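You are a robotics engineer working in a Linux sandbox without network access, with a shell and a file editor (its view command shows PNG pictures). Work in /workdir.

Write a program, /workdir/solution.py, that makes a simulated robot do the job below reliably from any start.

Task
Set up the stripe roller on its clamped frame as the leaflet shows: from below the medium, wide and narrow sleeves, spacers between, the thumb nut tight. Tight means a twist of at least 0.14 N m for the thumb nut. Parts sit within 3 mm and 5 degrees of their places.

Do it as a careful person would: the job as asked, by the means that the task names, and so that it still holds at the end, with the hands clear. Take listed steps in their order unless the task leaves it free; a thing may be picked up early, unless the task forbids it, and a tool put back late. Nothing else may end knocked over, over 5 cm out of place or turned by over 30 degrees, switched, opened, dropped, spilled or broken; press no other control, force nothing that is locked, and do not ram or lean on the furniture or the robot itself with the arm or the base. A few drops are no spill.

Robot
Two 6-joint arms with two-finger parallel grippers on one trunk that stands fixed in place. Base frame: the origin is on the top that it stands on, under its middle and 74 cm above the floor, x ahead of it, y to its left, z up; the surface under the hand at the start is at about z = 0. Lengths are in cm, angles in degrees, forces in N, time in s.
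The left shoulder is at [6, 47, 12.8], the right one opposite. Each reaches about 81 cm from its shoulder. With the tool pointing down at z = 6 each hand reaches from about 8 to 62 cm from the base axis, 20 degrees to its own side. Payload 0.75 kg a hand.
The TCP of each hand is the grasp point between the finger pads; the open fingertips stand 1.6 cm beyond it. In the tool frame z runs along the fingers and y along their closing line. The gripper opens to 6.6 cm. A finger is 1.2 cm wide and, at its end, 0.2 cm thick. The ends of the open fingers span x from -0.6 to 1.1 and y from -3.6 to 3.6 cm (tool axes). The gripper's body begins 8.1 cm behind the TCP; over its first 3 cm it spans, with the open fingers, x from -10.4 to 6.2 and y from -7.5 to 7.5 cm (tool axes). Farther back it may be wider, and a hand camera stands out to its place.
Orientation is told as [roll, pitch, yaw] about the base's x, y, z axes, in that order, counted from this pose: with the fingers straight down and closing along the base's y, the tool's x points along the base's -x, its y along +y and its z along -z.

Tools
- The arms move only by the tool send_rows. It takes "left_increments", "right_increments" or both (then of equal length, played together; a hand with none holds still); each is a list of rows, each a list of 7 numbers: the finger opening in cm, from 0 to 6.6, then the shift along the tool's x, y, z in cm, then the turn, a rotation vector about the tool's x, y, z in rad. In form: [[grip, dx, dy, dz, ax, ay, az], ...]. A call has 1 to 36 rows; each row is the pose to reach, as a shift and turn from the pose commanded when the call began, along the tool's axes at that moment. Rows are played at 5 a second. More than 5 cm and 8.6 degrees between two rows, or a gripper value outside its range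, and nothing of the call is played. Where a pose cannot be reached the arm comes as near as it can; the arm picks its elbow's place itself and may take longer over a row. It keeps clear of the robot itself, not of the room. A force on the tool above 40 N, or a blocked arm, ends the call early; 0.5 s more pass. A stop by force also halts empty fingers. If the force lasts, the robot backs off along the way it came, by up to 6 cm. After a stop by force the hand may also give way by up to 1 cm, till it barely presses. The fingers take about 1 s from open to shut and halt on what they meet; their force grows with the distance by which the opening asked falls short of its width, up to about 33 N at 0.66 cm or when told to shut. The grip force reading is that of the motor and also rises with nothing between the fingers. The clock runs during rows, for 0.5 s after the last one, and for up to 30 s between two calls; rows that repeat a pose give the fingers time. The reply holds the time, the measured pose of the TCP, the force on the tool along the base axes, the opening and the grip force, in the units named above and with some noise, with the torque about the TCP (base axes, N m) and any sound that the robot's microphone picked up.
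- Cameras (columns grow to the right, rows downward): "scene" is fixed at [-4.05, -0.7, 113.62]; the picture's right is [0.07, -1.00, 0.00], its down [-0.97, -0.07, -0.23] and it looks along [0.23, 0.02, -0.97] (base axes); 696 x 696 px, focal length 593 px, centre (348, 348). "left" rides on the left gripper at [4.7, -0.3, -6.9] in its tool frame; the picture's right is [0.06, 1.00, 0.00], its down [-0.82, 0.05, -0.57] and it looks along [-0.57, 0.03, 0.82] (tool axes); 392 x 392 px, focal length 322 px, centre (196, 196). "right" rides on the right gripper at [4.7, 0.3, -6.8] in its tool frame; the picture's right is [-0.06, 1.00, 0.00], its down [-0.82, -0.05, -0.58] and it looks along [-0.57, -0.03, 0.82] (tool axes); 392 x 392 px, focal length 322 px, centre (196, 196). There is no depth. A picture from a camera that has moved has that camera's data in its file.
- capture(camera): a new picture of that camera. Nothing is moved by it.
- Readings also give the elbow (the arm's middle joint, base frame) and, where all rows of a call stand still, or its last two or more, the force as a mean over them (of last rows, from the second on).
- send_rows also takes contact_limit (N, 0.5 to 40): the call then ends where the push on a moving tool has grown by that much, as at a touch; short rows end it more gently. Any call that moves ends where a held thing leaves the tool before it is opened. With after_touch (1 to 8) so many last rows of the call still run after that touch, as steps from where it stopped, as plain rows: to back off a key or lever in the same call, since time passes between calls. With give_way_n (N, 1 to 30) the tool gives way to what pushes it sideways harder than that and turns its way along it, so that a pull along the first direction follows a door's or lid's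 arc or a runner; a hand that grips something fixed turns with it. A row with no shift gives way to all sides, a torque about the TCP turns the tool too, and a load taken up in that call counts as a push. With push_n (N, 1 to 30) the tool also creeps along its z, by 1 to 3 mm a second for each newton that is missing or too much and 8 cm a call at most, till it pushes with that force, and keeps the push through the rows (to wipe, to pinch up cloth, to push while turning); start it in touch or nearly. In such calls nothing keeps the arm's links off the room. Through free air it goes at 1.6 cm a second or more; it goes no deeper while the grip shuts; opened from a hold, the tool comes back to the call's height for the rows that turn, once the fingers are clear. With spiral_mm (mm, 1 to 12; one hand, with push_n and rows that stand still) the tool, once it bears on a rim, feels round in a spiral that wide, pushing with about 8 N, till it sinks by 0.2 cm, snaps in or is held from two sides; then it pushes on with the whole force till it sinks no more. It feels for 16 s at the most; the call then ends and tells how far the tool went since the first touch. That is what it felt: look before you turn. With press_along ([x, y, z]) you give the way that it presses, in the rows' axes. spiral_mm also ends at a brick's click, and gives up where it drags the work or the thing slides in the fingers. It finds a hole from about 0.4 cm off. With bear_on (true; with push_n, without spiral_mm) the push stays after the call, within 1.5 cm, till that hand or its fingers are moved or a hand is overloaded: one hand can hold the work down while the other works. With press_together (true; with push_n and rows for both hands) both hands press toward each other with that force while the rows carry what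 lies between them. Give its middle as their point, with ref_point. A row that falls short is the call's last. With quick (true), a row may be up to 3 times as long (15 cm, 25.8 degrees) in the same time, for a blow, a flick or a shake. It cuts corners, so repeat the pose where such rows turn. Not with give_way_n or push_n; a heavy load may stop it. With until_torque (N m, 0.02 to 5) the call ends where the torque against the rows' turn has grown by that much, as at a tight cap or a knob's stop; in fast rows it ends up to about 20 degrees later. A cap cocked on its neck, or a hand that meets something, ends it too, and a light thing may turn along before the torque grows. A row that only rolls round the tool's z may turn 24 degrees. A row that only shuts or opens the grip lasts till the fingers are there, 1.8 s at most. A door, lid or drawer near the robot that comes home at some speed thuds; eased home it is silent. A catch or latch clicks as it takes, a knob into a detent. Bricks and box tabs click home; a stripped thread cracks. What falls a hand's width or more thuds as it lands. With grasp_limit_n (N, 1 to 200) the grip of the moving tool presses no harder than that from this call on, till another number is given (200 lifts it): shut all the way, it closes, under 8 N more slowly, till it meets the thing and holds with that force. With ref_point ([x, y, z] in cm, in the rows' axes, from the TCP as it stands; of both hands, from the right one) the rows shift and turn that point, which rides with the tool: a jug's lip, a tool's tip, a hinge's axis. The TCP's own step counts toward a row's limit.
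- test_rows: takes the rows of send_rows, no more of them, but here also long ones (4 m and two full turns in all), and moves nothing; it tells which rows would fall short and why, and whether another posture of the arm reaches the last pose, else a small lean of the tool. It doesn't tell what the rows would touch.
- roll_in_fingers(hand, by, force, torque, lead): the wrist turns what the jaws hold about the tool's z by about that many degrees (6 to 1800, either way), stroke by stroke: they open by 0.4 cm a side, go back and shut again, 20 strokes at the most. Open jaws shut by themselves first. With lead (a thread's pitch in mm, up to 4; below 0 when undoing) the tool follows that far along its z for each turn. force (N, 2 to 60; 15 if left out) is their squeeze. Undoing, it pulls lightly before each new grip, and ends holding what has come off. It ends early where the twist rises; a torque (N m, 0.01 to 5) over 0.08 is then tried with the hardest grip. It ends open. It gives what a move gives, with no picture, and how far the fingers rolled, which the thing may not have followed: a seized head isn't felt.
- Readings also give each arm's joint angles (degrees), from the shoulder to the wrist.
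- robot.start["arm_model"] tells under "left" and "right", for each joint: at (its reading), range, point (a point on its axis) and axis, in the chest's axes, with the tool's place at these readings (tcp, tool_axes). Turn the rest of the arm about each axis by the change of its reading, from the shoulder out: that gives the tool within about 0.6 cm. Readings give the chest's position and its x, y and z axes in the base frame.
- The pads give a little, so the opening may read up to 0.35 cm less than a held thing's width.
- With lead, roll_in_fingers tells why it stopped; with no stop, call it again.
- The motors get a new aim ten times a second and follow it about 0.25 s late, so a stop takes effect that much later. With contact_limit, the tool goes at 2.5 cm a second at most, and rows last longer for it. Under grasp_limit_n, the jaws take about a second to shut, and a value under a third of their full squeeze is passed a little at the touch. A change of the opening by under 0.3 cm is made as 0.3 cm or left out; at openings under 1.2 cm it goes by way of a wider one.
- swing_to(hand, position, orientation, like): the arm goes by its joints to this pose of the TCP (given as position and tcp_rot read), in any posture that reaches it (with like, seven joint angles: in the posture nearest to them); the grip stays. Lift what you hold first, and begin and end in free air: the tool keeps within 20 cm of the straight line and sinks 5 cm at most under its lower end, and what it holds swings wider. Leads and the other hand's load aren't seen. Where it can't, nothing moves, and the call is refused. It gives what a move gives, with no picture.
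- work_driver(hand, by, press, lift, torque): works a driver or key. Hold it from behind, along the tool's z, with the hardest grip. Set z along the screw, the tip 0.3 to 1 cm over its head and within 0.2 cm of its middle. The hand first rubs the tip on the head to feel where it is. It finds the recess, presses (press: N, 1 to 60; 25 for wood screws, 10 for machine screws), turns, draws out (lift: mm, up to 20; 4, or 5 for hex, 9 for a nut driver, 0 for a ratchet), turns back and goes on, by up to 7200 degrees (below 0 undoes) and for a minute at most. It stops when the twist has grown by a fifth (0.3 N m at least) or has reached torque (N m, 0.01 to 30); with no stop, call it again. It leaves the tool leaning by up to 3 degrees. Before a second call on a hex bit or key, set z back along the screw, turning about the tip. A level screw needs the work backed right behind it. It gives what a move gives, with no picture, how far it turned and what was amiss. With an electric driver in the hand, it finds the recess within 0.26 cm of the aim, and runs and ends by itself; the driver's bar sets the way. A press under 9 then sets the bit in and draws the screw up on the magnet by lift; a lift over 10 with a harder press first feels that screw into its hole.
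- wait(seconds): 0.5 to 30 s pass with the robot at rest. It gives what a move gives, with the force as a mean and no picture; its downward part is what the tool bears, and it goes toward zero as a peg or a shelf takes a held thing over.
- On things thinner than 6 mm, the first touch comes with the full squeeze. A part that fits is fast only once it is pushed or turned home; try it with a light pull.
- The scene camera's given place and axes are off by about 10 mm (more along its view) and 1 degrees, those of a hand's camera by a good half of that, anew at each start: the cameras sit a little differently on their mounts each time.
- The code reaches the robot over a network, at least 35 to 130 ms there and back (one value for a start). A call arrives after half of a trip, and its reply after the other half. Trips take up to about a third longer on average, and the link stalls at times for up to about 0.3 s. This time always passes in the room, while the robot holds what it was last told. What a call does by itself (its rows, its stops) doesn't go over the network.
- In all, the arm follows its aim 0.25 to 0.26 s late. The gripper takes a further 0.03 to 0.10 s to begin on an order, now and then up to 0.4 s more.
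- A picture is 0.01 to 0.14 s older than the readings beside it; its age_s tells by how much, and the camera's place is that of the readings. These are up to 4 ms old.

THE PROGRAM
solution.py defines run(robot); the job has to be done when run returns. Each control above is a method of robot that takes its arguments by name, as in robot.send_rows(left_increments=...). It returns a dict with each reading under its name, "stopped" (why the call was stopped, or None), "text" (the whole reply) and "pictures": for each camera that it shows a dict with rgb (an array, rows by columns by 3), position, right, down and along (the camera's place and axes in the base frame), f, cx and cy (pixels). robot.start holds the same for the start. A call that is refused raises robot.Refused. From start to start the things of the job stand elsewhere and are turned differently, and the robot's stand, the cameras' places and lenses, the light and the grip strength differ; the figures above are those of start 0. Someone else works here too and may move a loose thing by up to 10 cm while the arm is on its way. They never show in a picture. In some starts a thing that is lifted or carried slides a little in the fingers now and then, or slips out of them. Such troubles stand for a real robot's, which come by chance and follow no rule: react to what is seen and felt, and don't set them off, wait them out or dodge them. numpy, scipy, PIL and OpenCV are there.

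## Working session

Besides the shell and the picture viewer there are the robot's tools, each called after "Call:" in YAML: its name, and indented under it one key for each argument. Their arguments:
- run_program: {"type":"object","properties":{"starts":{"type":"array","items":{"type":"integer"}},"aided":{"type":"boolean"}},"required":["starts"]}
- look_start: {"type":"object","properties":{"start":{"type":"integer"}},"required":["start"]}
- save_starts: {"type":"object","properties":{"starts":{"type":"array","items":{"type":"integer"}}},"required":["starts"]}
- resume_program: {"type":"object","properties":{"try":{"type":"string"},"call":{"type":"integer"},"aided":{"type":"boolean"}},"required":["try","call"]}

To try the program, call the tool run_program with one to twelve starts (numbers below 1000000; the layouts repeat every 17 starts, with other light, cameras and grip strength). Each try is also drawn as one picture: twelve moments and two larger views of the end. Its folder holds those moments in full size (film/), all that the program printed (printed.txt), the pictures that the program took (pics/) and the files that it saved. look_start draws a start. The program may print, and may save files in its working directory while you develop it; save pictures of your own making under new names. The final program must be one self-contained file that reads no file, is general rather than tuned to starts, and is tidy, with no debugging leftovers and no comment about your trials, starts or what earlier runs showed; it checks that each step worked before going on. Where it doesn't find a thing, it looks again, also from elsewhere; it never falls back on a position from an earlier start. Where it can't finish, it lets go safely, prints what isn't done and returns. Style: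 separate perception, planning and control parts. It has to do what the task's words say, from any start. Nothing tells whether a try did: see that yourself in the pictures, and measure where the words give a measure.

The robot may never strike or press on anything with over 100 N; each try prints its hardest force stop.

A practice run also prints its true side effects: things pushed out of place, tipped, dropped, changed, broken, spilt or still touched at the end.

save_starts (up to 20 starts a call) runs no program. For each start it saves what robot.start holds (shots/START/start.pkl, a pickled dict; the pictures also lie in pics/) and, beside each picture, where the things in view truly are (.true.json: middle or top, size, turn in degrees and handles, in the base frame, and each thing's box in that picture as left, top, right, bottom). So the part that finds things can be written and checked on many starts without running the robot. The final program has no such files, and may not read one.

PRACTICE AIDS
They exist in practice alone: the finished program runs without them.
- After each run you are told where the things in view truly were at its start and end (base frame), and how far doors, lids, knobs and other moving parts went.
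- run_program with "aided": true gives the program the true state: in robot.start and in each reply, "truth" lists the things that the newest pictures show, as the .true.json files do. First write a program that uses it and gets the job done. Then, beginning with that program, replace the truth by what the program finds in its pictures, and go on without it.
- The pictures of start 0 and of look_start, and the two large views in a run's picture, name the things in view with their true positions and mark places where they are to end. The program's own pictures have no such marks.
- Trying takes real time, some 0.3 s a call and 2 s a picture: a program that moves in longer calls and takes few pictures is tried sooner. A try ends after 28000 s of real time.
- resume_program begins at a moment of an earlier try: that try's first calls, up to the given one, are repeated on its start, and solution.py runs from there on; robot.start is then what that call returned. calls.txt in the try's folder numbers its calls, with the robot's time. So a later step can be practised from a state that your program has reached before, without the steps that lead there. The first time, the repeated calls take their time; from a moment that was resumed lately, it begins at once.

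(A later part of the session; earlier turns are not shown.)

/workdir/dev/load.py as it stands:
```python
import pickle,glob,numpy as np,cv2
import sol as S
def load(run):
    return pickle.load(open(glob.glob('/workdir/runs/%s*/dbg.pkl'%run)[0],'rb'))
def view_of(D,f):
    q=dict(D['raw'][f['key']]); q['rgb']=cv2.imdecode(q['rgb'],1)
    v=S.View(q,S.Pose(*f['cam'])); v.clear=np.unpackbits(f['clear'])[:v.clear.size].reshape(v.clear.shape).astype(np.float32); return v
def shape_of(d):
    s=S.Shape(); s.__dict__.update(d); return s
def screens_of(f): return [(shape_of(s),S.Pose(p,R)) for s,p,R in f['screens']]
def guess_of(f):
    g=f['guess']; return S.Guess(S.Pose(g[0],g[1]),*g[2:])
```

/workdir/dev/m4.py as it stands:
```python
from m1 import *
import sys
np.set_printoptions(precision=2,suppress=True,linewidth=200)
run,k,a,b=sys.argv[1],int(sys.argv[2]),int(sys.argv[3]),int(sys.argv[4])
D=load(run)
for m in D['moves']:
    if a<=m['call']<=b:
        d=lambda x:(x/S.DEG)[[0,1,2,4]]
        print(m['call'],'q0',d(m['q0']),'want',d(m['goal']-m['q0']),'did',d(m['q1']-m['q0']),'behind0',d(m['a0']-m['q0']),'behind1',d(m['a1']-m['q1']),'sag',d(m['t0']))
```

```bash
cd /workdir/dev; ./lg 021_start2 462 560 150 | grep -v "learn\|fit " | head -110
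```

```text
== screw_on call 462 sim 651 real 454
 mv[463] r n22 travel err [-0.17 -0.3 -0.03] [0.2 0.2 0.3] lead [ 0.44 -0.22 0.35] F [-1.3 -2.2 -0.6] w 2.66
 mv[464] l n23 travel err [ 0.08 -0.25 0.06] [ 0.4 -0.9 -0.1] lead [-0.23 -0.38 0.01] F [ 0.1 2. -0.3] w 3.96
 mv[466] r n1 settle err [-0.1 -0.2 0.64] [ 0.2 -0. 0. ] lead [-0.11 0.05 0.31] F [-0.4 -1. 0.1] w 2.66
 mv[467] r n1 settle err [ 0.08 0.21 -1. ] [-0.5 0.4 0. ] lead [-0.22 -0.21 1.29] F [2.1 3.5 1.2] w 2.66
 mv[468] r n2 settle err [ 0.07 0.02 -0.09] [-0.1 -0.3 -0. ] lead [-0.11 0.05 0.85] F [-2.1 -1.4 -1.3] w 2.66
 OFFSET [-0.02 0.24 -0.41 -0.09 0.05] 0.03 <- [-0.09 0.14 -0.21 -0.73 0.34] [ 0.1 0.13 -0.47 0.22 0.29]
 OFFSET [-0.02 0.24 -0.41 -0.09 0.05] 0.03 <- [-0.09 0.14 -0.21 -0.73 0.34] [ 0.1 0.13 -0.47 0.22 0.29]
 measured at 19.9 truth [([35.5, -2.3, 21.1], 0)] grip [-0.14 0. 1.59] [ -1.56 0.25 -57.27]
 mv[471] r n1 settle err [ 0.03 -0.02 0.51] [ 0.7 -0.3 -0.2] lead [-0.19 0.14 0.34] F [-0.1 -1.1 0.3] w 2.66
 mv[472] r n1 settle err [-0.08 0.07 0.02] [-0.1 0. -0.1] lead [-0.12 0.07 0.31] F [0.4 0.1 0.4] w 2.66
 OFFSET [ 0.03 -0.17 -0.48 -0.11 0.26] 0.03 <- [-0.01 -0.22 -0.38 -0.84 0.26] [ 0.11 -0.24 -0.51 0.82 1.35]
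 OFFSET [ 0.03 -0.17 -0.48 -0.11 0.26] 0.03 <- [-0.01 -0.22 -0.38 -0.84 0.26] [ 0.11 -0.24 -0.51 0.82 1.35]
 measured at 19.25 truth [([35.4, -1.9, 20.5], 0)] grip [-0.14 0. 1.59] [ -1.56 0.23 -57.27]
 mv[475] r n1 settle err [ 0.04 0.09 -0.51] [-0.1 -0.1 -0.2] lead [ 0.05 -0.61 1.39] F [ 3.7 5.1 -10. ] w 2.66
 mv[476] r n1 settle err [-0.1 -0.15 0.48] [-0.1 0.1 -0.1] lead [ 0.34 -0.17 0.33] F [-2.5 -3.8 -1.4] w 2.66
 mv[477] r n1 settle err [ 0.01 -0. -0.5 ] [-0.5 0.3 0.3] lead [ 0.18 -0.39 0.62] F [2.1 5. 4.4] w 2.63
 mv[478] r n1 settle err [ 0.04 0.04 -0.24] [-0.4 0.3 0.3] lead [ 0.23 -0.3 1.45] F [-0.2 -0.4 -1.7] w 2.63
 mv[479] r n1 settle err [-0.01 -0.01 -0.39] [-0.2 0.2 0.3] lead [ 0.13 -0.45 1.24] F [ 2.1 3.1 -0.6] w 2.63
 mv[480] r n1 lower err [ 0. -0.01 -0.1 ] [-0. 0.1 -0.3] lead [ 0.12 -0.45 1.34] F [1.9 4.6 0.7] w 2.63
 mv[481] r n1 lower err [-0.05 -0.05 0.22] [-0.2 0.1 -0.3] lead [-0.28 -0.2 1.02] F [3.3 5.1 1.8] w 2.63
 mv[482] r n1 lower err [-0.04 -0.06 0.44] [-0.1 0. -0.3] lead [ 0.21 -0.52 0.79] F [1.9 4.8 3.8] w 2.63
 spin[483] 165 twist 0.09 w 2.63 [ 6.8 12.1 -2.5] [([35.5, -2.0, 19.4], 46.0)]
 mv[484] r n3 start_thread err [ 0.01 0.01 -0.89] [-0.9 0.6 -0. ] lead [ 0.34 -0.31 1.56] F [ -2.2 -2.9 -11. ] w 2.63
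 mv[485] r n1 start_thread err [-0.01 -0.01 0.04] [-0.1 0. 0. ] lead [ 0.18 -0.56 1.21] F [ 1.1 2.9 -4.7] w 2.63
 grip[486] right 4.6 -> 4.64 0.1
 spin[487] -165 twist -0.05 w 4.64 [0.3 2.3 0.1] [([35.5, -2.0, 19.4], 46.0)]
 grip[489] right 0.0 -> 2.66 16.0
 spin[490] 165 twist 0.07 w 2.66 [-0.4 0.7 0.1] [([35.5, -2.0, 19.3], 75.0)]
 grip[491] right 4.6 -> 4.57 0.1
 spin[492] -165 twist -0.02 w 4.57 [1.8 1.4 1. ] [([35.5, -2.0, 19.3], 75.0)]
 mv[494] r n1 settle err [ 0.01 -0.11 0.02] [-0.5 0.1 0.1] lead [-0.35 -0.16 1.21] F [3. 5.3 1.8] w 4.57
 grip[496] right 0.0 -> 2.7 12.1
 spin[497] 165 twist 0.09 w 2.66 [3.1 3.2 0.2] [([35.5, -2.0, 19.3], 102.0)]
 grip[498] right 4.6 -> 4.57 0.1
 spin[499] -165 twist -0.02 w 4.57 [1.8 4.2 1.7] [([35.5, -2.0, 19.3], 102.0)]
 mv[501] r n1 settle err [-0.01 0.09 0.44] [ 0.8 -0.4 -0. ] lead [ 0.39 -0.23 0.24] F [-2. -2. -1.] w 4.57
 mv[502] r n1 settle err [0.05 0.03 0.3 ] [ 0.5 -0.4 -0.1] lead [ 0.35 -0.25 -0.06] F [-1. -1.9 -0.1] w 4.57
 mv[503] r n1 settle err [-0.02 -0.01 -0.19] [-0.3 0.2 -0. ] lead [ 0.37 -0.24 0.13] F [-2.1 -2.6 -0.7] w 4.57
 grip[505] right 0.0 -> 2.7 12.6
 spin[506] 165 twist 0.08 w 2.63 [0.2 1.6 6. ] [([35.5, -2.0, 19.2], 131.0)]
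 grip[507] right 4.6 -> 4.64 0.0
 spin[508] -165 twist -0.01 w 4.64 [-1.4 -2. -1.3] [([35.5, -2.0, 19.2], 131.0)]
 mv[510] r n1 settle err [ 0.02 -0.07 -0.29] [-0.3 0.2 0.2] lead [-0.15 0.18 0.24] F [-3. -4.6 -0.9] w 4.64
 mv[511] r n1 settle err [-0.03 0.03 -0.09] [-0.3 0.2 0.2] lead [-0.13 0.14 0.33] F [-2.3 -4.7 -1.9] w 4.64
 grip[513] right 0.0 -> 2.66 12.6
 spin[514] 165 twist 0.03 w 2.66 [ 0.4 -1. 2.3] [([35.5, -2.0, 19.1], 162.0)]
 grip[515] right 4.6 -> 4.57 0.0
 spin[516] -165 twist -0.01 w 4.57 [-2.4 -2.5 -1.3] [([35.5, -2.0, 19.1], 162.0)]
 mv[518] r n1 settle err [-0.02 0. -0.39] [-0.5 0.4 -0.4] lead [ 0.22 -0.39 0.37] F [0.4 2.3 0.9] w 4.57
 mv[519] r n1 settle err [ 0.03 0.04 -0.76] [-0.7 0.5 -0.4] lead [ 0.18 -0.46 1.12] F [2.3 4.5 3.3] w 4.57
 mv[520] r n1 settle err [ 0.07 0. -0.17] [-0.2 0.1 -0. ] lead [ 0.18 -0.35 1.76] F [ 0. 0.5 -1.7] w 4.57
 mv[522] r n1 settle err [0.09 0.09 0.19] [ 0.5 -0.4 0. ] lead [-0.3 -0.06 1.8 ] F [ 0.5 0.7 -1.7] w 4.57
 mv[523] r n1 settle err [-0.07 0.11 0.52] [ 0.7 -0.3 0.2] lead [-0.14 -0.03 0.42] F [0.4 1.1 0.8] w 4.57
 mv[524] r n1 settle err [-0.15 -0.04 -0.09] [-0.5 0.4 0.2] lead [ 0.39 -0.36 0.24] F [-1.8 -3.1 -1.5] w 4.57
 grip[526] right 0.0 -> 2.66 15.7
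 spin[527] 165 twist 0.11 w 2.66 [-1.9 -1. 0.5] [([35.5, -2.0, 19.0], -168.0)]
 grip[528] right 4.6 -> 4.54 0.1
 spin[529] -165 twist 0.02 w 4.54 [ 0.3 0.9 -0.2] [([35.5, -2.0, 19.0], -168.0)]
 mv[531] r n1 settle err [0.3 0.19 0.23] [ 0.8 -0.5 0.3] lead [-0.21 0.08 0.22] F [ 0. -1.1 0. ] w 4.54
 mv[532] r n1 settle err [ 0.07 0.27 -0.1 ] [ 0.2 -0.3 -0.1] lead [-0.31 -0.23 1.32] F [ 0.9 0.7 -0.6] w 4.54
 mv[533] r n1 settle err [ 0.01 0.19 -0.13] [ 0.2 -0.2 -0.2] lead [ 0.19 -0.46 1.33] F [1.8 3.5 0.4] w 4.54
 mv[535] r n1 settle err [ 0.06 0.02 -0.02] [-0.1 0.1 -0.1] lead [ 0.12 -0.51 1.25] F [2.1 3. 0.7] w 4.54
 grip[537] right 0.0 -> 2.7 12.6
 spin[538] 165 twist 0.10 w 2.70 [ 0.5 1.2 -1.9] [([35.5, -2.0, 18.9], -137.0)]
 grip[539] right 4.6 -> 4.57 0.0
 spin[540] -165 twist -0.01 w 4.57 [-1.5 -0.5 -2.4] [([35.5, -2.0, 18.9], -137.0)]
 mv[542] r n1 settle err [0.15 0.1 0.38] [ 0.7 -0.6 0.2] lead [-0.16 0.2 0.24] F [-2.7 -2.8 -1.1] w 4.57
 mv[543] r n1 settle err [-0.11 0.19 -0.55] [0. 0.4 0.3] lead [-0.14 -0.09 0.4 ] F [2.2 2.5 0.9] w 4.57
 mv[544] r n1 settle err [0.06 0.07 0.58] [ 0.5 -0.2 -0.1] lead [ 0.37 -0.31 0.41] F [-0.1 0.1 -1.1] w 4.57
 mv[546] r n1 settle err [ 0.18 0.06 -0.09] [ 0.3 -0.3 -0.1] lead [ 0.11 -0.48 1.25] F [3.9 4.6 1.8] w 4.57
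 mv[547] r n1 settle err [-0.08 -0.23 0.12] [-0.2 -0. -0.1] lead [-0.18 -0.01 1.12] F [-0.3 -1.8 -0.1] w 4.57
 mv[548] r n1 settle err [0.04 0.15 1.18] [ 1.5 -0.9 -0.1] lead [-0.07 0.08 0.3 ] F [-2.5 -3.8 -2.6] w 4.57
 mv[550] r n2 settle err [-0.12 -0.1 -0.47] [-0.5 0.4 -0.1] lead [ 0.28 -0.5 1.28] F [3.3 3.4 2. ] w 4.57
 mv[551] r n1 settle err [0.07 0.02 0.2 ] [ 0.4 -0.2 -0.2] lead [ 0.43 -0.18 0.55] F [-2.7 -3.7 -1.6] w 4.57
 mv[552] r n1 settle err [0.08 0.05 0.27] [ 0.1 -0.1 -0.2] lead [-0.1 0.07 0.28] F [-1.9 -5.1 -2. ] w 4.57
 mv[554] r n1 settle err [ 0.01 0.04 -0.62] [-0.3 0. 0. ] lead [-0.29 -0.24 0.76] F [3.9 5.9 3.2] w 4.57
 mv[555] r n1 settle err [-0.09 0.02 0.17] [-0.1 0.2 0.2] lead [ 0.45 -0.26 0.28] F [-3.3 -4.4 -2. ] w 4.57
 mv[556] r n1 settle err [ 0.03 -0.07 -0.63] [-0.4 0.3 0.1] lead [ 0.22 -0.49 0.98] F [1.5 4.7 2. ] w 4.57
 grip[557] right 0.0 -> 2.66 15.8
 [558] send_rows stopped=stopped in row 3 (right hand): the torque grew by the amount asked; the commanded pose is now the measured one | []
 spin[558] -150 twist -0.31 w 2.66 [-1.3 -1.2 0.1] [([35.5, -2.0, 18.9], -156.0)]
 grip[559] right 4.6 -> 4.64 0.1
 spin[560] -82 twist 0.08 w 4.64 [2. 3.1 3. ] [([35.5, -2.0, 18.9], -157.0)]
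```

```bash
cd /workdir/dev; ./lg 021_start6 405 560 150 | grep -v "learn\|sight_load\|offset_by" | head -130
```

```text
 mv[405] r n1 settle err [-0.05 -0.02 -0.07] [-0.2 0.2 -0. ] lead [-0.18 0.17 1.63] F [ 0.7 -0.3 -1.5] w 2.65
 OFFSET [ 0.12 0.11 -0.11 -0.6 0.11] 0.03 <- [ 0.07 0.03 0.02 -1.1 0.32] [-0.33 0.42 -0.11 0.76 0.44]
 OFFSET [ 0.12 0.11 -0.11 -0.6 0.11] 0.03 <- [ 0.07 0.03 0.02 -1.1 0.32] [-0.33 0.42 -0.11 0.76 0.44]
 measured at 19.25 truth [([35.4, -2.0, 20.2], 1)] grip [ 0.1 -0.01 1.53] [ -3.23 0.3 -57.2 ]
 mv[408] r n1 settle err [0.08 0.02 0.38] [ 1. -0.6 -0.2] lead [-0.13 0.38 0.22] F [-2.7 -3.4 -1.4] w 2.65
 mv[409] r n1 settle err [ 0.01 -0.08 -0.57] [-0.6 0.4 -0.1] lead [-0.21 0.36 -0.26] F [-1.6 -5. 1.4] w 2.65
 mv[410] r n1 settle err [ 0. -0.09 -0.56] [-0.7 0.4 -0.1] lead [-0.34 0.22 1.02] F [ 2.5 2.5 -1.1] w 2.65
 mv[411] r n1 settle err [-0.04 -0.06 -0.55] [-0.7 0.5 -0.1] lead [-0.37 0.19 1.31] F [ 1.9 1.9 -0.5] w 2.65
 mv[412] r n1 settle err [-0.18 -0.17 0.28] [-0.4 0.3 -0. ] lead [-0.25 0.26 0.76] F [-0.8 -1.3 -0.8] w 2.65
 mv[413] r n1 lower err [-0. -0.1 -0.24] [-0.5 0.3 0.2] lead [ 0.13 -0.11 0.4 ] F [2.3 3.6 4.5] w 2.65
 mv[414] r n1 lower err [ 0. -0.09 0.05] [-0.3 0. 0.2] lead [-0.34 0.28 0.35] F [2.1 3.2 5.2] w 2.65
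 mv[415] r n1 lower err [ 0. -0.09 0.35] [-0. -0.1 0.2] lead [-0.33 0.29 0.05] F [2.3 2. 6.6] w 2.65
 spin[416] 165 twist 0.05 w 2.65 [ 0.6 -2. 4. ] [([35.5, -2.0, 19.4], 137.0)]
 mv[417] r n3 start_thread err [-0.02 -0.01 -0.9 ] [-0.6 0.4 -0.2] lead [-0.13 0.53 0.75] F [-2.7 -4.6 -7.3] w 2.65
 mv[418] r n1 start_thread err [-0. 0.02 0.05] [ 0.4 -0.3 0. ] lead [-0.31 0.2 0.35] F [2.9 4.1 4.7] w 2.65
 grip[419] right 4.6 -> 4.64 0.1
 spin[420] -165 twist -0.03 w 4.64 [ 0.2 -0.1 0.1] [([35.5, -2.0, 19.4], 137.0)]
 fit 421_right regrip_nut s0.84 c0.90 v1.00 d [0.28 0.09 0.36] tilt [-0.17 0.17] 0.1s
 mv[422] r n1 settle err [-0.06 0.12 -0.2 ] [ 0.3 -0.3 0.3] lead [0.44 0.09 0.04] F [-2.8 -3.9 -1.9] w 4.64
 mv[423] r n1 settle err [-0.04 -0.19 -0.4 ] [-0.6 0.6 0.1] lead [ 0.36 0.1 -0.06] F [-0.8 -2.8 -0.3] w 4.64
 mv[424] r n1 settle err [ 0.04 -0.19 -0.41] [-0.8 0.4 -0.2] lead [-0.14 0.4 -0.03] F [ 0.4 -0.7 -0.7] w 4.64
 fit 425_right regrip_nut s0.82 c0.89 v1.00 d [-0.04 0.2 0.43] tilt [-0.25 0.45] 0.2s
 mv[426] r n1 settle err [-0.17 -0.08 -0.57] [-0.4 0.2 0.1] lead [-0.02 0.43 0.09] F [-2. -2.9 -1.8] w 4.64
 mv[427] r n1 settle err [-0.09 -0.06 -1.17] [-1.5 0.8 -0. ] lead [ 0.35 0.02 -0.01] F [-3. -3.7 -2.2] w 4.64
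 mv[428] r n2 settle err [ 0.03 -0.12 0.04] [-0.5 0.3 -0.1] lead [ 0.17 -0.13 0.78] F [-1.5 -1. -0.9] w 4.64
 fit 429_right regrip_nut s0.83 c0.90 v1.00 d [-0.02 0.1 -0.06] tilt [-0.04 0.48] 0.1s
 grip[430] right 0.0 -> 2.67 12.5
 [431] send_rows stopped=stopped in row 5 (right hand): the held thing left the tool; the commanded pose is now the measured one | []
 spin[431] -102 twist -0.00 w 0.00 [-0.6 -0.8 0.5] [([35.5, -2.0, 19.4], 94.0)]
 grip[432] right 4.6 -> 4.64 0.0
 spin[433] -82 twist 0.01 w 4.64 [2.3 1.6 0.7] [([35.5, -2.0, 19.4], 94.0)]
 fit 434_right regrip_nut s0.88 c0.75 v1.00 d [ 0.01 0.3 -0.75] tilt [-0.63 -0.73] 0.2s
 mv[435] r n1 settle err [-0.16 -0.13 -0.59] [-0.8 0.4 -0.1] lead [-0.21 0.09 0.77] F [2.6 5.2 0.8] w 4.64
 mv[436] r n1 settle err [-0.03 0.01 -0.24] [-0.1 -0. -0.1] lead [0.42 0.07 0.72] F [-0.4 -1.8 -1.9] w 4.64
 mv[437] r n1 settle err [-0.03 -0.09 0.49] [ 0.5 -0.2 -0.1] lead [ 0.4 0.09 -0.03] F [-2. -4.2 -1.6] w 4.64
 fit 438_right regrip_nut s0.89 c0.78 v1.00 d [ 0.04 0.08 -0.54] tilt [-0.51 -0.48] 0.2s
 mv[439] r n1 settle err [ 0.03 -0.06 0.14] [-0.3 0.1 -0. ] lead [ 0.17 -0.19 0.31] F [1.8 3.7 1.3] w 4.64
 fit 440_right regrip_nut s0.88 c0.78 v1.00 d [-0.02 0.08 -0.13] tilt [-0.39 -0.35] 0.1s
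 grip[441] right 0.0 -> 2.67 32.5
 spin[442] -80 twist 0.05 w 2.67 [ 0.6 0.2 -4.4] [([35.5, -2.0, 19.4], 91.0)]
 spin[443] -77 twist 0.03 w 2.67 [-1.1 -1.5 -1. ] [([35.5, -2.0, 19.4], 88.0)]
 spin[444] -74 twist 0.04 w 2.67 [-1.4 0.6 -1.3] [([35.5, -2.0, 19.4], 85.0)]
 spin[445] -71 twist 0.05 w 2.67 [2.3 4.6 0.8] [([35.5, -2.0, 19.4], 81.0)]
 spin[446] -68 twist 0.07 w 2.67 [2.6 5.5 2.6] [([35.5, -2.0, 19.4], 79.0)]
 spin[447] -65 twist 0.06 w 2.67 [3.2 5.3 0.6] [([35.5, -2.0, 19.4], 75.0)]
 spin[448] -62 twist 0.03 w 2.67 [2.2 6.3 1.9] [([35.5, -2.0, 19.4], 72.0)]
 spin[449] -59 twist 0.04 w 2.67 [3.3 4.6 1.9] [([35.5, -2.0, 19.4], 69.0)]
 spin[450] -56 twist 0.05 w 2.67 [3.7 6.1 2.3] [([35.5, -2.0, 19.4], 66.0)]
 spin[451] -53 twist 0.03 w 2.67 [-1.4 -2.6 -4.7] [([35.5, -2.0, 19.4], 63.0)]
 spin[452] -50 twist 0.05 w 2.67 [-0.6 -1. -0.9] [([35.5, -2.0, 19.4], 60.0)]
 spin[453] -47 twist 0.04 w 2.67 [-2.3 -4.4 -4.3] [([35.5, -2.0, 19.4], 57.0)]
 spin[454] -44 twist 0.06 w 2.65 [2.3 3.8 2.2] [([35.5, -2.0, 19.4], 54.0)]
 spin[455] -41 twist 0.08 w 2.65 [ 0. 0.2 -1.6] [([35.5, -2.0, 19.4], 51.0)]
 grip[456] right 4.6 -> 4.56 0.0
 spin[457] -165 twist -0.02 w 4.56 [ 1. -0.1 -1.3] [([35.5, -2.0, 19.4], 51.0)]
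 fit 458_right regrip_nut s0.82 c0.95 v1.00 d [-0.08 0.23 -0. ] tilt [-0.77 0.8 ] 0.2s
 mv[459] r n1 settle err [-0.05 0.16 0.12] [ 0.3 -0.2 0.5] lead [-0.03 0.26 -0.37] F [-1.5 -4. -1.8] w 4.56
 mv[460] r n1 settle err [-0.04 -0.1 0.23] [-0.1 0.1 0.3] lead [ 0.24 -0.21 -0.19] F [-2.1 -1.7 -1. ] w 4.56
 mv[461] r n1 settle err [ 0.07 0.01 -0.64] [-0.5 0.2 -0.4] lead [-0.32 0.08 0.44] F [1.1 3.3 1.1] w 4.56
 fit 462_right regrip_nut s0.82 c0.86 v1.00 d [-0.09 -0. 0.65] tilt [-0.44 0.76] 0.1s
 mv[463] r n1 settle err [0.09 0.15 0.04] [ 0.3 -0.3 0.1] lead [-0.22 0.25 -0.16] F [-2.4 -3.4 -1.4] w 4.56
 mv[464] r n1 settle err [-0.14 -0.1 -0.52] [-0.7 0.4 0.2] lead [-0.28 0.02 0.94] F [ 0.1 0.4 -1. ] w 4.56
 mv[465] r n1 settle err [0.1 0.01 0.47] [ 0.7 -0.4 0. ] lead [0.22 0. 0.27] F [-1.6 -2.6 -1.3] w 4.56
 fit 466_right regrip_nut s0.84 c0.90 v1.00 d [-0.1 -0.01 -0.48] tilt [-0.83 0.78] 0.1s
 mv[467] r n1 settle err [ 0.01 -0.08 0.05] [-0.3 0. -0.2] lead [-0.4 0.05 0.78] F [2.9 4.1 2.1] w 4.56
 fit 468_right regrip_nut s0.83 c0.91 v1.00 d [-0.02 0.1 -0.07] tilt [-0.72 0.93] 0.3s
 grip[469] right 0.0 -> 2.7 13.2
 spin[470] 165 twist 0.08 w 2.67 [ 2.4 -0.1 -2.5] [([35.5, -2.0, 19.3], 78.0)]
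 grip[471] right 4.6 -> 4.59 0.1
 spin[472] -165 twist -0.02 w 4.59 [2.6 3.6 0.5] [([35.5, -2.0, 19.3], 78.0)]
 fit 473_right regrip_nut s0.83 c0.91 v1.00 d [ 0.15 0.09 -0.27] tilt [-0.4 0.6] 0.2s
 mv[474] r n1 settle err [0.07 0.14 0.12] [ 0.8 -0.2 0.2] lead [ 0.24 -0.06 0.11] F [1.3 2.6 1.6] w 4.59
 mv[475] r n1 settle err [-0.01 -0.08 0.33] [ 0.1 -0. -0.3] lead [-0.21 0.3 -0.23] F [-2.6 -3.9 -1.9] w 4.59
 mv[476] r n1 settle err [-0.09 -0.07 -1.06] [-1. 0.7 -0.3] lead [-0.25 0.16 0.23] F [2.9 4.6 4.7] w 4.59
 fit 477_right regrip_nut s0.82 c0.86 v1.00 d [0.1 0.09 1.04] tilt [-0.05 0.51] 0.1s
 mv[478] r n2 settle err [-0.16 -0.16 0.79] [ 0.8 -0.5 0.1] lead [-0.03 0.44 -0.08] F [-1.9 -2.2 -1.7] w 4.59
 mv[479] r n1 settle err [-0.12 -0.14 -0.95] [-1.3 0.7 0. ] lead [ 0.38 0.03 -0.26] F [-2.5 -2.1 -0.6] w 4.59
 mv[480] r n1 settle err [-0.11 -0.16 -0.88] [-1.3 0.8 0. ] lead [ 0.4 0.04 -0.33] F [-2.7 -3.4 -1.7] w 4.59
 fit 481_right regrip_nut s0.81 c0.86 v1.00 d [0.13 0.15 0.89] tilt [0.04 0.32] 0.1s
 mv[482] r n1 settle err [-0.23 -0.31 -1. ] [-0.7 0.4 -0. ] lead [ 0.31 -0.11 -0.41] F [1.8 2.8 6.1] w 4.59
 mv[483] r n2 settle err [-0.42 -0.5 -0.6 ] [-1. 0.7 -0.1] lead [ 0.42 -0.1 0.35] F [-0.8 -2.2 -0.7] w 4.59
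 mv[484] r n1 settle err [-0.3 -0.41 -0.96] [-1. 0.7 -0.1] lead [ 0.47 -0.05 -0.45] F [-1.2 -2.6 0.4] w 4.59
 fit 485_right regrip_nut s0.79 c0.88 v1.00 d [0.28 0.39 0.96] tilt [-0.13 0.66] 0.2s
 mv[486] r n2 settle err [-0.34 -0.87 -0.39] [-0.7 0.3 -0.2] lead [ 0.26 -0.07 -0.03] F [ 0.2 0.3 -1. ] w 4.59
 mv[487] r n1 settle err [-0.22 -0.44 -1.04] [-0.2 0.3 -0. ] lead [-0.22 0.22 -0.47] F [-0.1 -1.1 5.9] w 4.59
 mv[488] r n2 settle err [-0.38 -0.58 -0.95] [-0.8 0.5 -0.1] lead [-0.31 0.03 0.54] F [0.8 1.1 1.5] w 4.56
 grip[489] right 0.0 -> 2.65 12.3
 [490] send_rows stopped=stopped in row 6 (right hand): the torque grew by the amount asked; the commanded pose is now the measured one | []
 spin[490] -102 twist -0.04 w 2.46 [-1.1 0.6 -0.5] [([35.5, -2.0, 19.3], 32.0)]
 grip[491] right 4.6 -> 4.56 0.0
 spin[492] -82 twist 0.09 w 4.56 [0.2 2.8 3.1] [([35.5, -2.0, 19.3], 32.0)]
 fit 493_right regrip_nut s0.39 c0.93 v1.00 d [ 0.65 0.09 -0.07] tilt [0.6 1.88] 0.2s
Trying again: the thumb nut is not to be seen on the rod
== clear_hands call 493 sim 667 real 478
 grip[494] left 5.359999999999999 -> 5.37 0.1
 mv[495] l n5 clear_hands err [-0.01 -0.04 0.24] [-0.5 -0.5 -0. ] lead [-0.02 -0.36 0.71] F [-0.2 0.6 -1.9] w 5.37
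 grip[496] right 6.06 -> 6.08 0.1
 mv[497] r n5 clear_hands err [-1.17 -1.97 -1.42] [-0.2 0.1 0.1] lead [-0.16 0.06 0.69] F [1.6 3.3 1.2] w 6.08
 mv[498] l n22 travel err [ 0.12 0.27 -0.31] [-2.1 0. 0.3] lead [ 0.61 -0.08 0.38] F [-2.3 -0.5 -1.8] w 5.37
 mv[499] r n30 travel err [ 0.84 -0.46 -0.85] [1.1 2.6 0.5] lead [0.01 0.29 0.82] F [-1.4 -0.1 -1.6] w 6.08
== survey call 499 sim 685 real 493
 room [35.3 -1.61 0. ] {}
Trying again: the thumb nut is not to be seen
== clear_hands call 500 sim 685 real 494
 grip[501] left 6.6 -> 6.56 0.1
 grip[502] right 6.6 -> 6.56 0.1
== survey call 502 sim 688 real 495
 room [35.3 -1.61 0. ] {}
Trying again: the thumb nut is not to be seen
== clear_hands call 503 sim 688 real 496
 grip[504] left 6.6 -> 6.56 0.1
 grip[505] right 6.6 -> 6.56 0.1
== survey call 505 sim 690 real 497
 room [35.3 -1.61 0. ] {}
Giving up: the thumb nut is not to be seen
== clear_hands call 506 sim 690 real 498
 grip[507] left 6.6 -> 6.56 0.1
 grip[508] right 6.6 -> 6.56 0.1
Not done: the thumb nut and what follows it
END calls 508 real 499
```

```bash
cd /workdir/dev; python3 m4.py 021_start6 0 405 412; python3 m4.py 021_start6 0 422 428; python3 m4.py 021_start6 0 459 488; cat m1.py | head -20
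```

```text
405 q0 [ 58.28  38.21  20.43 102.84] want [ 0.    0.17 -0.3   0.07] did [ 0.   -0.1  -0.66  0.45] behind0 [ 0.34  0.01 -2.1   1.4 ] behind1 [ 0.33  0.28 -2.64  1.02] sag [ 0.02 -0.61 -2.4   1.4 ]
408 q0 [ 58.28  38.11  19.78 103.29] want [ 0.04 -1.97 -3.47  2.07] did [-0.   -0.47 -1.42  0.36] behind0 [ 0.33  0.28 -2.64  1.02] behind1 [ 0.38 -2.46 -5.06  2.73] sag [ 0.02 -0.34 -2.4   1.02]
409 q0 [ 58.28  37.64  18.36 103.65] want [ 0.05 -1.49 -2.06  1.71] did [-0.01 -1.61 -1.12  1.42] behind0 [ 0.38 -2.46 -5.06  2.73] behind1 [ 0.44 -2.34 -3.93  2.3 ] sag [ 0.06 -1.84 -2.4   2.  ]
410 q0 [ 58.27  36.03  17.24 105.07] want [ 0.05  0.11 -0.93  0.3 ] did [ 0.01 -0.2  -0.41  0.3 ] behind0 [ 0.44 -2.34 -3.93  2.3 ] behind1 [ 0.48 -0.79 -3.53  1.99] sag [ 0.12 -1.72 -2.4   2.  ]
411 q0 [ 58.28  35.83  16.83 105.37] want [ 0.05  0.32 -0.53 -0.01] did [0.01 0.02 0.01 0.  ] behind0 [ 0.48 -0.79 -3.53  1.99] behind1 [ 0.52 -0.49 -3.54  1.98] sag [ 0.16 -1.41 -2.4   1.99]
412 q0 [ 58.29  35.85  16.84 105.37] want [ 0.04  0.3  -0.54 -0.01] did [ 0.09  0.07 -1.54  1.22] behind0 [ 0.52 -0.49 -3.54  1.98] behind1 [ 0.47 -0.26 -1.99  0.75] sag [ 0.2  -1.11 -2.4   1.98]
422 q0 [ 58.6   38.53  22.48 102.44] want [-0.2  -1.76 -3.96  2.2 ] did [-0.04 -0.95 -2.05  0.69] behind0 [ 0.24 -0.85 -2.76  1.62] behind1 [-0.28 -2.09 -3.97  2.02] sag [ 0.2  -0.67 -1.46  0.51]
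423 q0 [ 58.56  37.57  20.43 103.13] want [-0.16 -0.8  -1.91  1.51] did [-0.33 -0.83 -1.19  1.6 ] behind0 [-0.28 -2.09 -3.97  2.02] behind1 [-0.11 -2.06 -3.73  1.91] sag [ 0.04 -1.47 -2.4   2.  ]
424 q0 [ 58.23  36.74  19.24 104.74] want [ 0.17  0.03 -0.73 -0.09] did [ 0.07 -0.25 -0.44  0.2 ] behind0 [-0.11 -2.06 -3.73  1.91] behind1 [ 0.46 -1.78 -3.28  1.62] sag [ 0.04 -1.47 -2.4   1.91]
426 q0 [ 58.3   36.49  18.8  104.94] want [ 0.15 -1.94 -4.53  2.59] did [ 0.29 -0.7  -1.03  0.78] behind0 [ 0.46 -1.78 -3.28  1.62] behind1 [ 0.32 -3.33 -6.5   3.42] sag [ 0.14 -1.47 -2.4   1.62]
427 q0 [ 58.59  35.8   17.77 105.72] want [-0.14 -1.25 -3.5   1.81] did [-0.07 -2.13 -2.83  1.94] behind0 [ 0.32 -3.33 -6.5   3.42] behind1 [-0.25 -1.94 -3.67  1.87] sag [ 0.14 -2.2  -2.4   2.  ]
428 q0 [ 58.52  33.67  14.94 107.66] want [-0.07  0.88 -0.67 -0.13] did [-0.17 -0.45 -3.33  1.8 ] behind0 [-0.25 -1.94 -3.67  1.87] behind1 [-0.16  0.64 -0.34 -0.07] sag [ 0.07 -1.32 -2.4   1.87]
459 q0 [ 58.2   36.1   17.25 105.97] want [ 0.2  -1.02 -1.92  0.9 ] did [ 0.33 -1.18 -2.46  0.95] behind0 [-0.03  0.26 -0.41 -0.01] behind1 [ 0.19 -0.81 -0.79  0.1 ] sag [-0.   -0.36 -0.73  0.15]
460 q0 [ 58.52  34.91  14.79 106.92] want [-0.12  0.16  0.54 -0.05] did [-0.16 -0.19 -0.61  0.93] behind0 [ 0.19 -0.81 -0.79  0.1 ] behind1 [-0.29  0.62  1.56 -0.88] sag [-0.   -0.36 -0.19  0.1 ]
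461 q0 [ 58.37  34.72  14.19 107.85] want [ 0.03  0.36  1.15 -0.98] did [ 0.    0.14  2.02 -1.5 ] behind0 [-0.29  0.62  1.56 -0.88] behind1 [ 0.35  0.83  0.69 -0.36] sag [-0.   -0.    0.96 -0.88]
463 q0 [ 58.37  34.86  16.21 106.35] want [ 0.08 -1.43 -4.04  2.61] did [ 0.11 -1.75 -4.72  2.56] behind0 [ 0.35  0.83  0.69 -0.36] behind1 [ 0.32 -0.08  0.17 -0.3 ] sag [ 0.03  0.21  0.09 -0.36]
464 q0 [ 58.48  33.11  11.48 108.9 ] want [-0.03  0.2   0.37  0.24] did [ 0.04  0.59  2.17 -0.35] behind0 [ 0.32 -0.08  0.17 -0.3 ] behind1 [ 0.26  0.77 -0.43  0.29] sag [ 0.03  0.54  0.77 -0.3 ]
465 q0 [ 58.51  33.69  13.66 108.55] want [-0.06 -0.27 -1.49  0.4 ] did [-0.17  0.1  -1.74  0.25] behind0 [ 0.26  0.77 -0.43  0.29] behind1 [-0.18 -0.45 -1.39  0.44] sag [ 0.03  0.54 -1.03  0.29]
467 q0 [ 58.34  33.79  11.92 108.81] want [ 0.09  1.78  4.37 -2.58] did [ 0.07  1.42  3.57 -1.89] behind0 [-0.18 -0.45 -1.39  0.44] behind1 [ 0.36  1.16  0.61 -0.26] sag [ 0.03  0.17 -0.79  0.44]
474 q0 [ 58.56  36.05  16.82 106.18] want [-0.09 -0.39 -0.18 -0.21] did [-0.16  0.28  0.86 -1.38] behind0 [ 0.22  0.31 -0.72  0.48] behind1 [-0.2  -0.76 -1.63  0.91] sag [ 0.04  0.54  0.01 -0.26]
475 q0 [ 58.39  36.34  17.67 104.8 ] want [ 0.08 -0.67 -1.04  1.17] did [ 0.02 -0.69 -1.74  1.73] behind0 [-0.2  -0.76 -1.63  0.91] behind1 [ 0.42 -0.74 -0.93  0.34] sag [ 0.04 -0.14 -1.03  0.91]
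476 q0 [ 58.41  35.65  15.94 106.54] want [ 0.06  0.02  0.7  -0.57] did [ 0.07 -0.05  2.68 -1.37] behind0 [ 0.42 -0.74 -0.93  0.34] behind1 [ 0.4  -0.68 -1.72  1.15] sag [ 0.1  -0.14 -0.33  0.34]
478 q0 [ 58.49  35.6   18.62 105.17] want [-0.04 -3.8  -9.35  5.55] did [ 0.04 -1.39 -6.33  3.99] behind0 [ 0.4  -0.68 -1.72  1.15] behind1 [ 0.33 -3.16 -5.94  2.71] sag [ 0.1  -0.14 -2.32  1.15]
479 q0 [ 58.52  34.2   12.29 109.16] want [-0.07 -2.41 -3.02  1.56] did [-0.02 -2.33 -0.92  1.  ] behind0 [ 0.33 -3.16 -5.94  2.71] behind1 [-0.27 -2.9  -5.1   2.56] sag [ 0.1 -2.2 -2.4  2. ]
480 q0 [ 58.5   31.88  11.37 110.16] want [-0.05 -0.08 -2.1   0.56] did [-0.03 -0.45 -1.01  0.65] behind0 [-0.27 -2.9  -5.1   2.56] behind1 [-0.3  -2.45 -4.09  1.9 ] sag [ 0.05 -2.2  -2.4   2.  ]
482 q0 [ 58.47  31.43  10.36 110.81] want [-0.04 -4.28 -9.99  5.71] did [-0.01 -0.92 -1.55  1.46] behind0 [-0.3  -2.45 -4.09  1.9 ] behind1 [-0.33 -3.57 -6.17  3.5 ] sag [ 0.02 -2.2  -2.4   1.9 ]
483 q0 [ 58.46  30.51   8.8  112.28] want [-0.03 -3.36 -8.43  4.25] did [ 0.03 -0.6  -2.    1.79] behind0 [-0.33 -3.57 -6.17  3.5 ] behind1 [-0.39 -1.73 -4.17  1.81] sag [-0.01 -2.2  -2.4   2.  ]
484 q0 [ 58.49  29.91   6.81 114.06] want [-0.06 -2.76 -6.44  2.46] did [-0.06  0.15  1.03 -0.89] behind0 [-0.39 -1.73 -4.17  1.81] behind1 [-0.38 -3.12 -5.21  2.51] sag [-0.07 -2.2  -2.4   1.81]
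486 q0 [ 58.43  30.06   7.84 113.18] want [-0.03 -3.09 -7.47  4.37] did [-0.15 -1.82 -4.76  3.7 ] behind0 [-0.38 -3.12 -5.21  2.51] behind1 [-0.27 -0.25 -0.45  0.02] sag [-0.07 -2.2  -2.4   2.  ]
487 q0 [ 58.29  28.24   3.08 116.88] want [ 0.11 -1.28 -2.71  0.67] did [-0.01  0.57  2.49 -2.33] behind0 [-0.27 -0.25 -0.45  0.02] behind1 [ 0.38 -3.26 -5.49  2.94] sag [-0.07 -0.87  0.15  0.02]
488 q0 [ 58.28  28.81   5.57 114.55] want [ 0.12 -1.84 -5.2   3.  ] did [ 0.14 -1.2  -2.55  1.92] behind0 [ 0.38 -3.26 -5.49  2.94] behind1 [ 0.36  0.38 -0.38  0.43] sag [ 0.06 -2.2  -2.4   2.  ]
from load import *
import pickle
np.set_printoptions(precision=1,suppress=True,linewidth=200)
def link(k,side):
    st=pickle.load(open('/workdir/shots/%d/start.pkl'%k,'rb')); return S.Linkage(st['arm_model'][side],np.array(st['chest position']))
def show(run,k,calls):
    D=load(run)
    for m in D['moves']:
        if m['call'] in calls:
            L=link(k,m['side']); ax,pts,t=L.chain(m['q1']); g=L.pose(m['goal'])
            print(run,m['call'],m['side'],'q1',m['q1']/S.DEG,'goal',m['goal']/S.DEG,'elbow',pts[2],'wrist',pts[3],'tcp',t.p,'goal',g.p,'corner',(L.shoulder+L.upper*np.cos(m['q1'][1]+11.3*S.DEG)*S.heading(m['q1'][0]))[:2])
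if __name__=='__main__':
    show('018_start4',4,[10]); show('018_start1',1,[257,258,263,330,332,333])
    for r in (1,2,3):
        D=load('018_start%d'%r)
        for side in ('left','right'):
            M=[m for m in D['moves'] if m['side']==side and not m['stopped']]
            s=np.array([m['t1'] for m in M if np.abs(m['q1']-m['q0'])[1:3].min()>1.5*S.DEG])/S.DEG
            print(r,side,'sag 2%',np.percentile(s,2,axis=0),'50%',np.median(s,0),'98%',np.percentile(s,98,axis=0))
```

```bash
cd /workdir/dev; for s in 1 4 5; do grep "room \[" ../runs/021_start$s/log.txt | tail -1; done; ./lg 021_start1 383 500 150 | grep -v "learn\|sight_load\|offset_by\|OFFSET\|measured" | head -70; python3 m4.py 021_start1 0 386 400
```

```text
   room [30.14 -1.71  0.  ] {'thumb': [14.1, -7.7]}
   room [25.87 -2.08  0.  ] {'thumb': [9.7, -12.1]}
   room [25.3  -1.99  0.  ] {'thumb': [10.2, -12.1]}
== screw_on call 383 sim 563 real 406
 mv[384] r n21 travel err [ 0.3 -0.1 0.03] [-0.2 0.1 0.4] lead [-0.06 0.14 0.13] F [-2.2 -4.3 -2.8] w 2.68
 mv[385] l n23 travel err [ 0.09 0.08 -0.26] [ 0.8 -0.8 0.1] lead [-0.38 -0.57 0.69] F [ 0.4 1.7 -0.2] w 3.85
 fit 386_left sight_frame s0.69 c0.82 v0.76 d [-0.16 0.09 -0.18] tilt [ 0.12 -0.38] 0.7s
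 mv[387] r n1 settle err [-0.42 0.21 -0.56] [-0.7 0.3 0.3] lead [-0.37 -0.23 1.19] F [2.7 5.4 0.5] w 2.68
 mv[388] r n1 settle err [-0.2 0.16 0.55] [ 0.9 -0.3 0.2] lead [ 0.02 -0.24 1.24] F [ 1.1 0.8 -0.8] w 2.68
 mv[389] r n1 settle err [ 0.05 -0.06 0.23] [ 0.4 -0.2 -0.1] lead [-0.05 -0.2 -0.16] F [ 0.5 -0.5 1.1] w 2.68
 mv[392] r n1 settle err [-0.06 -0.19 -0.39] [-0.9 0.4 -0.3] lead [-0.15 -0.32 1.12] F [1.1 4.3 1.5] w 2.68
 mv[395] r n1 settle err [-0.19 0.04 -0.06] [ 0.1 -0. 0.4] lead [-0.29 0.05 0.06] F [-0.5 -0.2 0. ] w 2.68
 mv[396] r n1 settle err [-0.11 0.02 0.03] [ 0. -0.1 0.3] lead [ 0.22 -0.07 0.26] F [-1.9 -2.6 -1.1] w 2.68
 mv[397] r n1 settle err [0.08 0.01 0.03] [ 0.2 0.1 -0.2] lead [ 0.14 -0.07 0.24] F [-1.9 -4.6 -1.5] w 2.68
 mv[398] r n1 settle err [ 0.08 -0. 0.04] [-0.1 0.2 -0.1] lead [-0.33 0.14 0.2 ] F [-1. -1.2 -0.4] w 2.68
 mv[399] r n1 settle err [ 0.02 0.1 -0. ] [ 0.1 0.1 -0. ] lead [-0.46 -0.16 0.75] F [1.6 3.3 0.4] w 2.68
 mv[400] r n1 lower err [-0.07 -0. -0.16] [-0.2 -0. -0. ] lead [-0.4 -0.17 0.9 ] F [3.2 5.1 3.4] w 2.68
 mv[401] r n1 lower err [-0.07 -0. 0.14] [ 0.1 -0.1 0. ] lead [ 0.09 -0.41 0.81] F [1.7 5.4 3.7] w 2.68
 mv[402] r n1 lower err [-0.07 -0. 0.43] [ 0.8 -0.4 -0. ] lead [ 0.11 -0.36 0.32] F [1.7 5.3 5. ] w 2.68
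 spin[403] 165 twist 0.10 w 2.66 [-0.1 2.1 0.7] [([30.5, -2.0, 19.4], 9.0)]
 mv[404] r n3 start_thread err [-0. 0. -0.9] [-0.6 0.2 -0.2] lead [ 0.23 -0.03 1.37] F [ -3.5 -4.9 -12.1] w 2.68
 mv[405] r n1 start_thread err [-0.01 -0. 0.05] [ 0.3 -0.3 -0. ] lead [ 0.03 -0.41 0.9 ] F [1.5 6. 3.6] w 2.68
 grip[406] right 4.6 -> 4.57 0.0
 spin[407] -165 twist -0.02 w 4.57 [0.3 1.4 0.7] [([30.5, -2.0, 19.4], 9.0)]
 fit 408_right regrip_nut s0.88 c0.95 v1.00 d [-0.01 0.26 -0.05] tilt [-0.05 -0.01] 0.2s
 mv[409] r n1 settle err [-0. 0.11 0.24] [ 0.4 -0.3 0.3] lead [-0.27 0.17 0.23] F [-1.7 -2.9 -0.6] w 4.57
 mv[410] r n1 settle err [-0.06 -0.08 -0.37] [-0.4 0.1 0.2] lead [ 0.13 -0.22 0.07] F [-0.1 1.2 1.7] w 4.57
 mv[411] r n1 settle err [-0.06 -0.13 -0.25] [-0.5 0.1 -0.2] lead [ 0.21 -0.06 0.41] F [-1.3 -4.5 -1.8] w 4.57
 fit 412_right regrip_nut s0.86 c0.97 v1.00 d [0.06 0.11 0.19] tilt [0.13 0.22] 0.2s
 grip[413] right 0.0 -> 2.72 13.4
 spin[414] 165 twist 0.07 w 2.72 [-2.2 -0.9 0. ] [([30.5, -2.0, 19.3], 42.0)]
 grip[415] right 4.6 -> 4.61 0.0
 spin[416] -165 twist -0.01 w 4.61 [ 0.1 -2.1 -0.5] [([30.5, -2.0, 19.3], 42.0)]
 fit 417_right regrip_nut s0.84 c0.94 v1.00 d [-0.07 0.09 0.17] tilt [-0.13 0.17] 0.1s
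 grip[418] right 0.0 -> 2.7 13.2
 spin[419] 165 twist 0.05 w 2.68 [0.6 3.4 5.8] [([30.5, -2.0, 19.3], 75.0)]
 grip[420] right 4.6 -> 4.57 0.1
 spin[421] -165 twist 0.01 w 4.57 [-1.8 -3.7 -2.2] [([30.5, -2.0, 19.3], 75.0)]
 fit 422_right regrip_nut s0.85 c0.92 v1.00 d [-0.06 0.15 -0.07] tilt [-0.23 0.32] 0.1s
 grip[423] right 0.0 -> 2.68 12.6
 spin[424] 165 twist 0.10 w 2.68 [0.1 0.9 0.1] [([30.5, -2.0, 19.2], 108.0)]
 grip[425] right 4.6 -> 4.57 0.1
 spin[426] -165 twist -0.00 w 4.57 [-1.1 -0.6 -0.9] [([30.5, -2.0, 19.2], 108.0)]
 fit 427_right regrip_nut s0.85 c0.93 v1.00 d [-0.2 0.1 0.09] tilt [-0.59 0.8 ] 0.1s
 mv[428] r n1 settle err [-0.04 0.03 0.1 ] [0.1 0. 0.2] lead [-0.25 0.19 0.31] F [-1.6 -4.2 -3.2] w 4.57
 fit 429_right regrip_nut s0.86 c0.93 v1.00 d [ 0.04 -0.03 -0.11] tilt [-0.25 0.66] 0.1s
 grip[430] right 0.0 -> 2.68 12.6
 spin[431] 165 twist 0.07 w 2.68 [ 0.9 -1.1 5.1] [([30.5, -2.0, 19.1], 140.0)]
 grip[432] right 4.6 -> 4.57 0.1
 spin[433] -165 twist -0.04 w 4.57 [-1.4 -1. 0.1] [([30.5, -2.0, 19.1], 140.0)]
 fit 434_right regrip_nut s0.86 c0.90 v1.00 d [ 0.06 -0.11 -0.26] tilt [-0.22 0.94] 0.1s
 mv[435] r n1 settle err [-0.01 -0.1 -0.3 ] [-0.6 0.3 -0. ] lead [ 0.04 -0.36 1.16] F [2.2 4.4 1.6] w 4.57
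 mv[436] r n1 settle err [0.07 0.06 0.27] [ 0.2 -0.1 -0. ] lead [-0.4 0.05 1.45] F [ 1.2 -0.8 -0.8] w 4.57
 mv[437] r n1 settle err [-0.03 0.01 0.33] [ 0.4 -0.2 -0. ] lead [-0.39 -0.01 0.96] F [1.5 1.5 0. ] w 4.57
 fit 438_right regrip_nut s0.87 c0.92 v1.00 d [ 0.02 0.01 -0.33] tilt [-0.69 1.03] 0.1s
 mv[439] r n1 settle err [-0.08 0.1 0.13] [ 0.3 -0.3 0. ] lead [-0.33 -0.15 1.12] F [ 2. 3. -0.2] w 4.57
 mv[440] r n1 settle err [0.03 0.04 0.27] [ 0.4 -0.3 -0.1] lead [ 0.18 -0. 0.48] F [-1.8 -3.8 -2. ] w 4.57
 mv[441] r n1 settle err [-0.04 -0.11 0.1 ] [-0.1 0.1 -0.1] lead [ 0.1 -0.13 -0.23] F [-0.9 0.9 0.7] w 4.57
 fit 442_right regrip_nut s0.84 c0.95 v1.00 d [ 0.06 0.09 -0.09] tilt [-0.36 0.9 ] 0.1s
 grip[443] right 0.0 -> 2.68 12.4
 spin[444] 165 twist 0.06 w 2.68 [-0.5 1. -0.3] [([30.5, -2.0, 19.0], 171.0)]
 grip[445] right 4.6 -> 4.59 0.1
 spin[446] -165 twist -0.01 w 4.59 [-0.5 -0.8 -1.2] [([30.5, -2.0, 19.0], 171.0)]
 fit 447_right regrip_nut s0.86 c0.93 v1.00 d [-0.06 0.19 0.37] tilt [-0.25 0.28] 0.2s
 mv[448] r n1 settle err [-0.04 0.11 -0.06] [-0. -0. 0.4] lead [-0.24 0.22 0.35] F [-1.3 -3.1 -0.9] w 4.59
 mv[449] r n1 settle err [ 0. 0.01 -0.39] [-0.2 0.5 -0. ] lead [-0.02 -0.38 1.03] F [3.2 4.9 1.1] w 4.59
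 mv[450] r n1 settle err [-0.02 -0. -0.18] [-0.2 -0. -0. ] lead [-0.3 0.02 1.71] F [ 0.6 0.7 -1. ] w 4.59
 fit 451_right regrip_nut s0.86 c0.93 v1.00 d [0.04 0.02 0.17] tilt [-0.8 1.06] 0.4s
 grip[452] right 0.0 -> 2.68 11.9
 spin[453] 165 twist 0.08 w 2.68 [ 1.1 0.9 -1.5] [([30.5, -2.0, 18.9], -157.0)]
 grip[454] right 4.6 -> 4.59 0.0
 spin[455] -165 twist -0.01 w 4.59 [-0.3 0.5 -1.7] [([30.5, -2.0, 18.9], -157.0)]
 fit 456_right regrip_nut s0.87 c0.91 v1.00 d [ 0.14 -0.11 -0.5 ] tilt [-0.73 0.84] 0.1s
387 q0 [ 62.28  38.85  17.61 110.58] want [ 0.33  2.61  6.37 -3.82] did [ 0.86  2.09  6.57 -3.75] behind0 [-0.05  1.12  1.73 -1.18] behind1 [ 0.06  2.4   1.92 -1.11] sag [ 0.28  1.27  1.52 -1.04]
388 q0 [ 63.15  40.94  24.18 106.83] want [-0.53  0.51 -0.2  -0.07] did [-0.3   1.01 -0.44 -0.27] behind0 [ 0.06  2.4   1.92 -1.11] behind1 [-0.28  1.91  0.96 -0.92] sag [ 0.28  1.78  1.32 -1.11]
389 q0 [ 62.85  41.95  23.75 106.56] want [-0.24 -0.49  0.24  0.19] did [-0.34  0.01  0.67 -0.16] behind0 [-0.28  1.91  0.96 -0.92] behind1 [-0.18  0.66  1.48 -0.56] sag [ 0.04  1.78  1.32 -0.92]
392 q0 [ 62.51  41.96  24.42 106.4 ] want [ 0.01  1.38  3.44 -3.02] did [-0.    1.14  3.79 -2.64] behind0 [-0.18  0.66  1.48 -0.56] behind1 [-0.17  2.14  1.57 -0.94] sag [ 0.04  1.28  1.32 -0.56]
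395 q0 [ 62.51  43.1   28.21 103.76] want [ 0.1  -0.14  0.51 -0.79] did [ 0.31  0.22  1.26 -1.24] behind0 [-0.17  2.14  1.57 -0.94] behind1 [ 0.15  0.54  0.82 -0.48] sag [ 0.04  1.52  0.97 -0.94]
396 q0 [ 62.83  43.32  29.47 102.51] want [-0.21 -0.3  -0.53  0.3 ] did [-0.05 -0.11 -0.24  0.14] behind0 [ 0.15  0.54  0.82 -0.48] behind1 [-0.44  0.34  0.08 -0.33] sag [ 0.04  1.16  0.97 -0.48]
397 q0 [ 62.78  43.21  29.22 102.65] want [-0.16 -0.22 -0.4   0.23] did [-0.32 -0.18 -0.37  0.08] behind0 [-0.44  0.34  0.08 -0.33] behind1 [-0.28  0.3   0.05 -0.18] sag [-0.12  0.96  0.68 -0.33]
398 q0 [ 62.46  43.03  28.86 102.74] want [ 0.16 -0.07 -0.12  0.22] did [ 0.03 -0.44 -0.87  0.73] behind0 [-0.28  0.3   0.05 -0.18] behind1 [ 0.32  0.67  0.8  -0.69] sag [-0.12  0.92  0.65 -0.18]
399 q0 [ 62.49  42.59  27.99 103.47] want [ 0.12  0.33  0.59 -0.4 ] did [ 0.11  0.04  0.07 -0.23] behind0 [ 0.32  0.67  0.8  -0.69] behind1 [ 0.34  1.83  1.77 -0.85] sag [ 0.    0.92  0.65 -0.69]
400 q0 [ 62.6   42.63  28.06 103.23] want [ 0.01  0.61  1.74 -1.07] did [ 0.11  0.67  2.16 -1.28] behind0 [ 0.34  1.83  1.77 -0.85] behind1 [ 0.24  1.77  1.35 -0.64] sag [ 0.02  1.21  1.17 -0.85]
```

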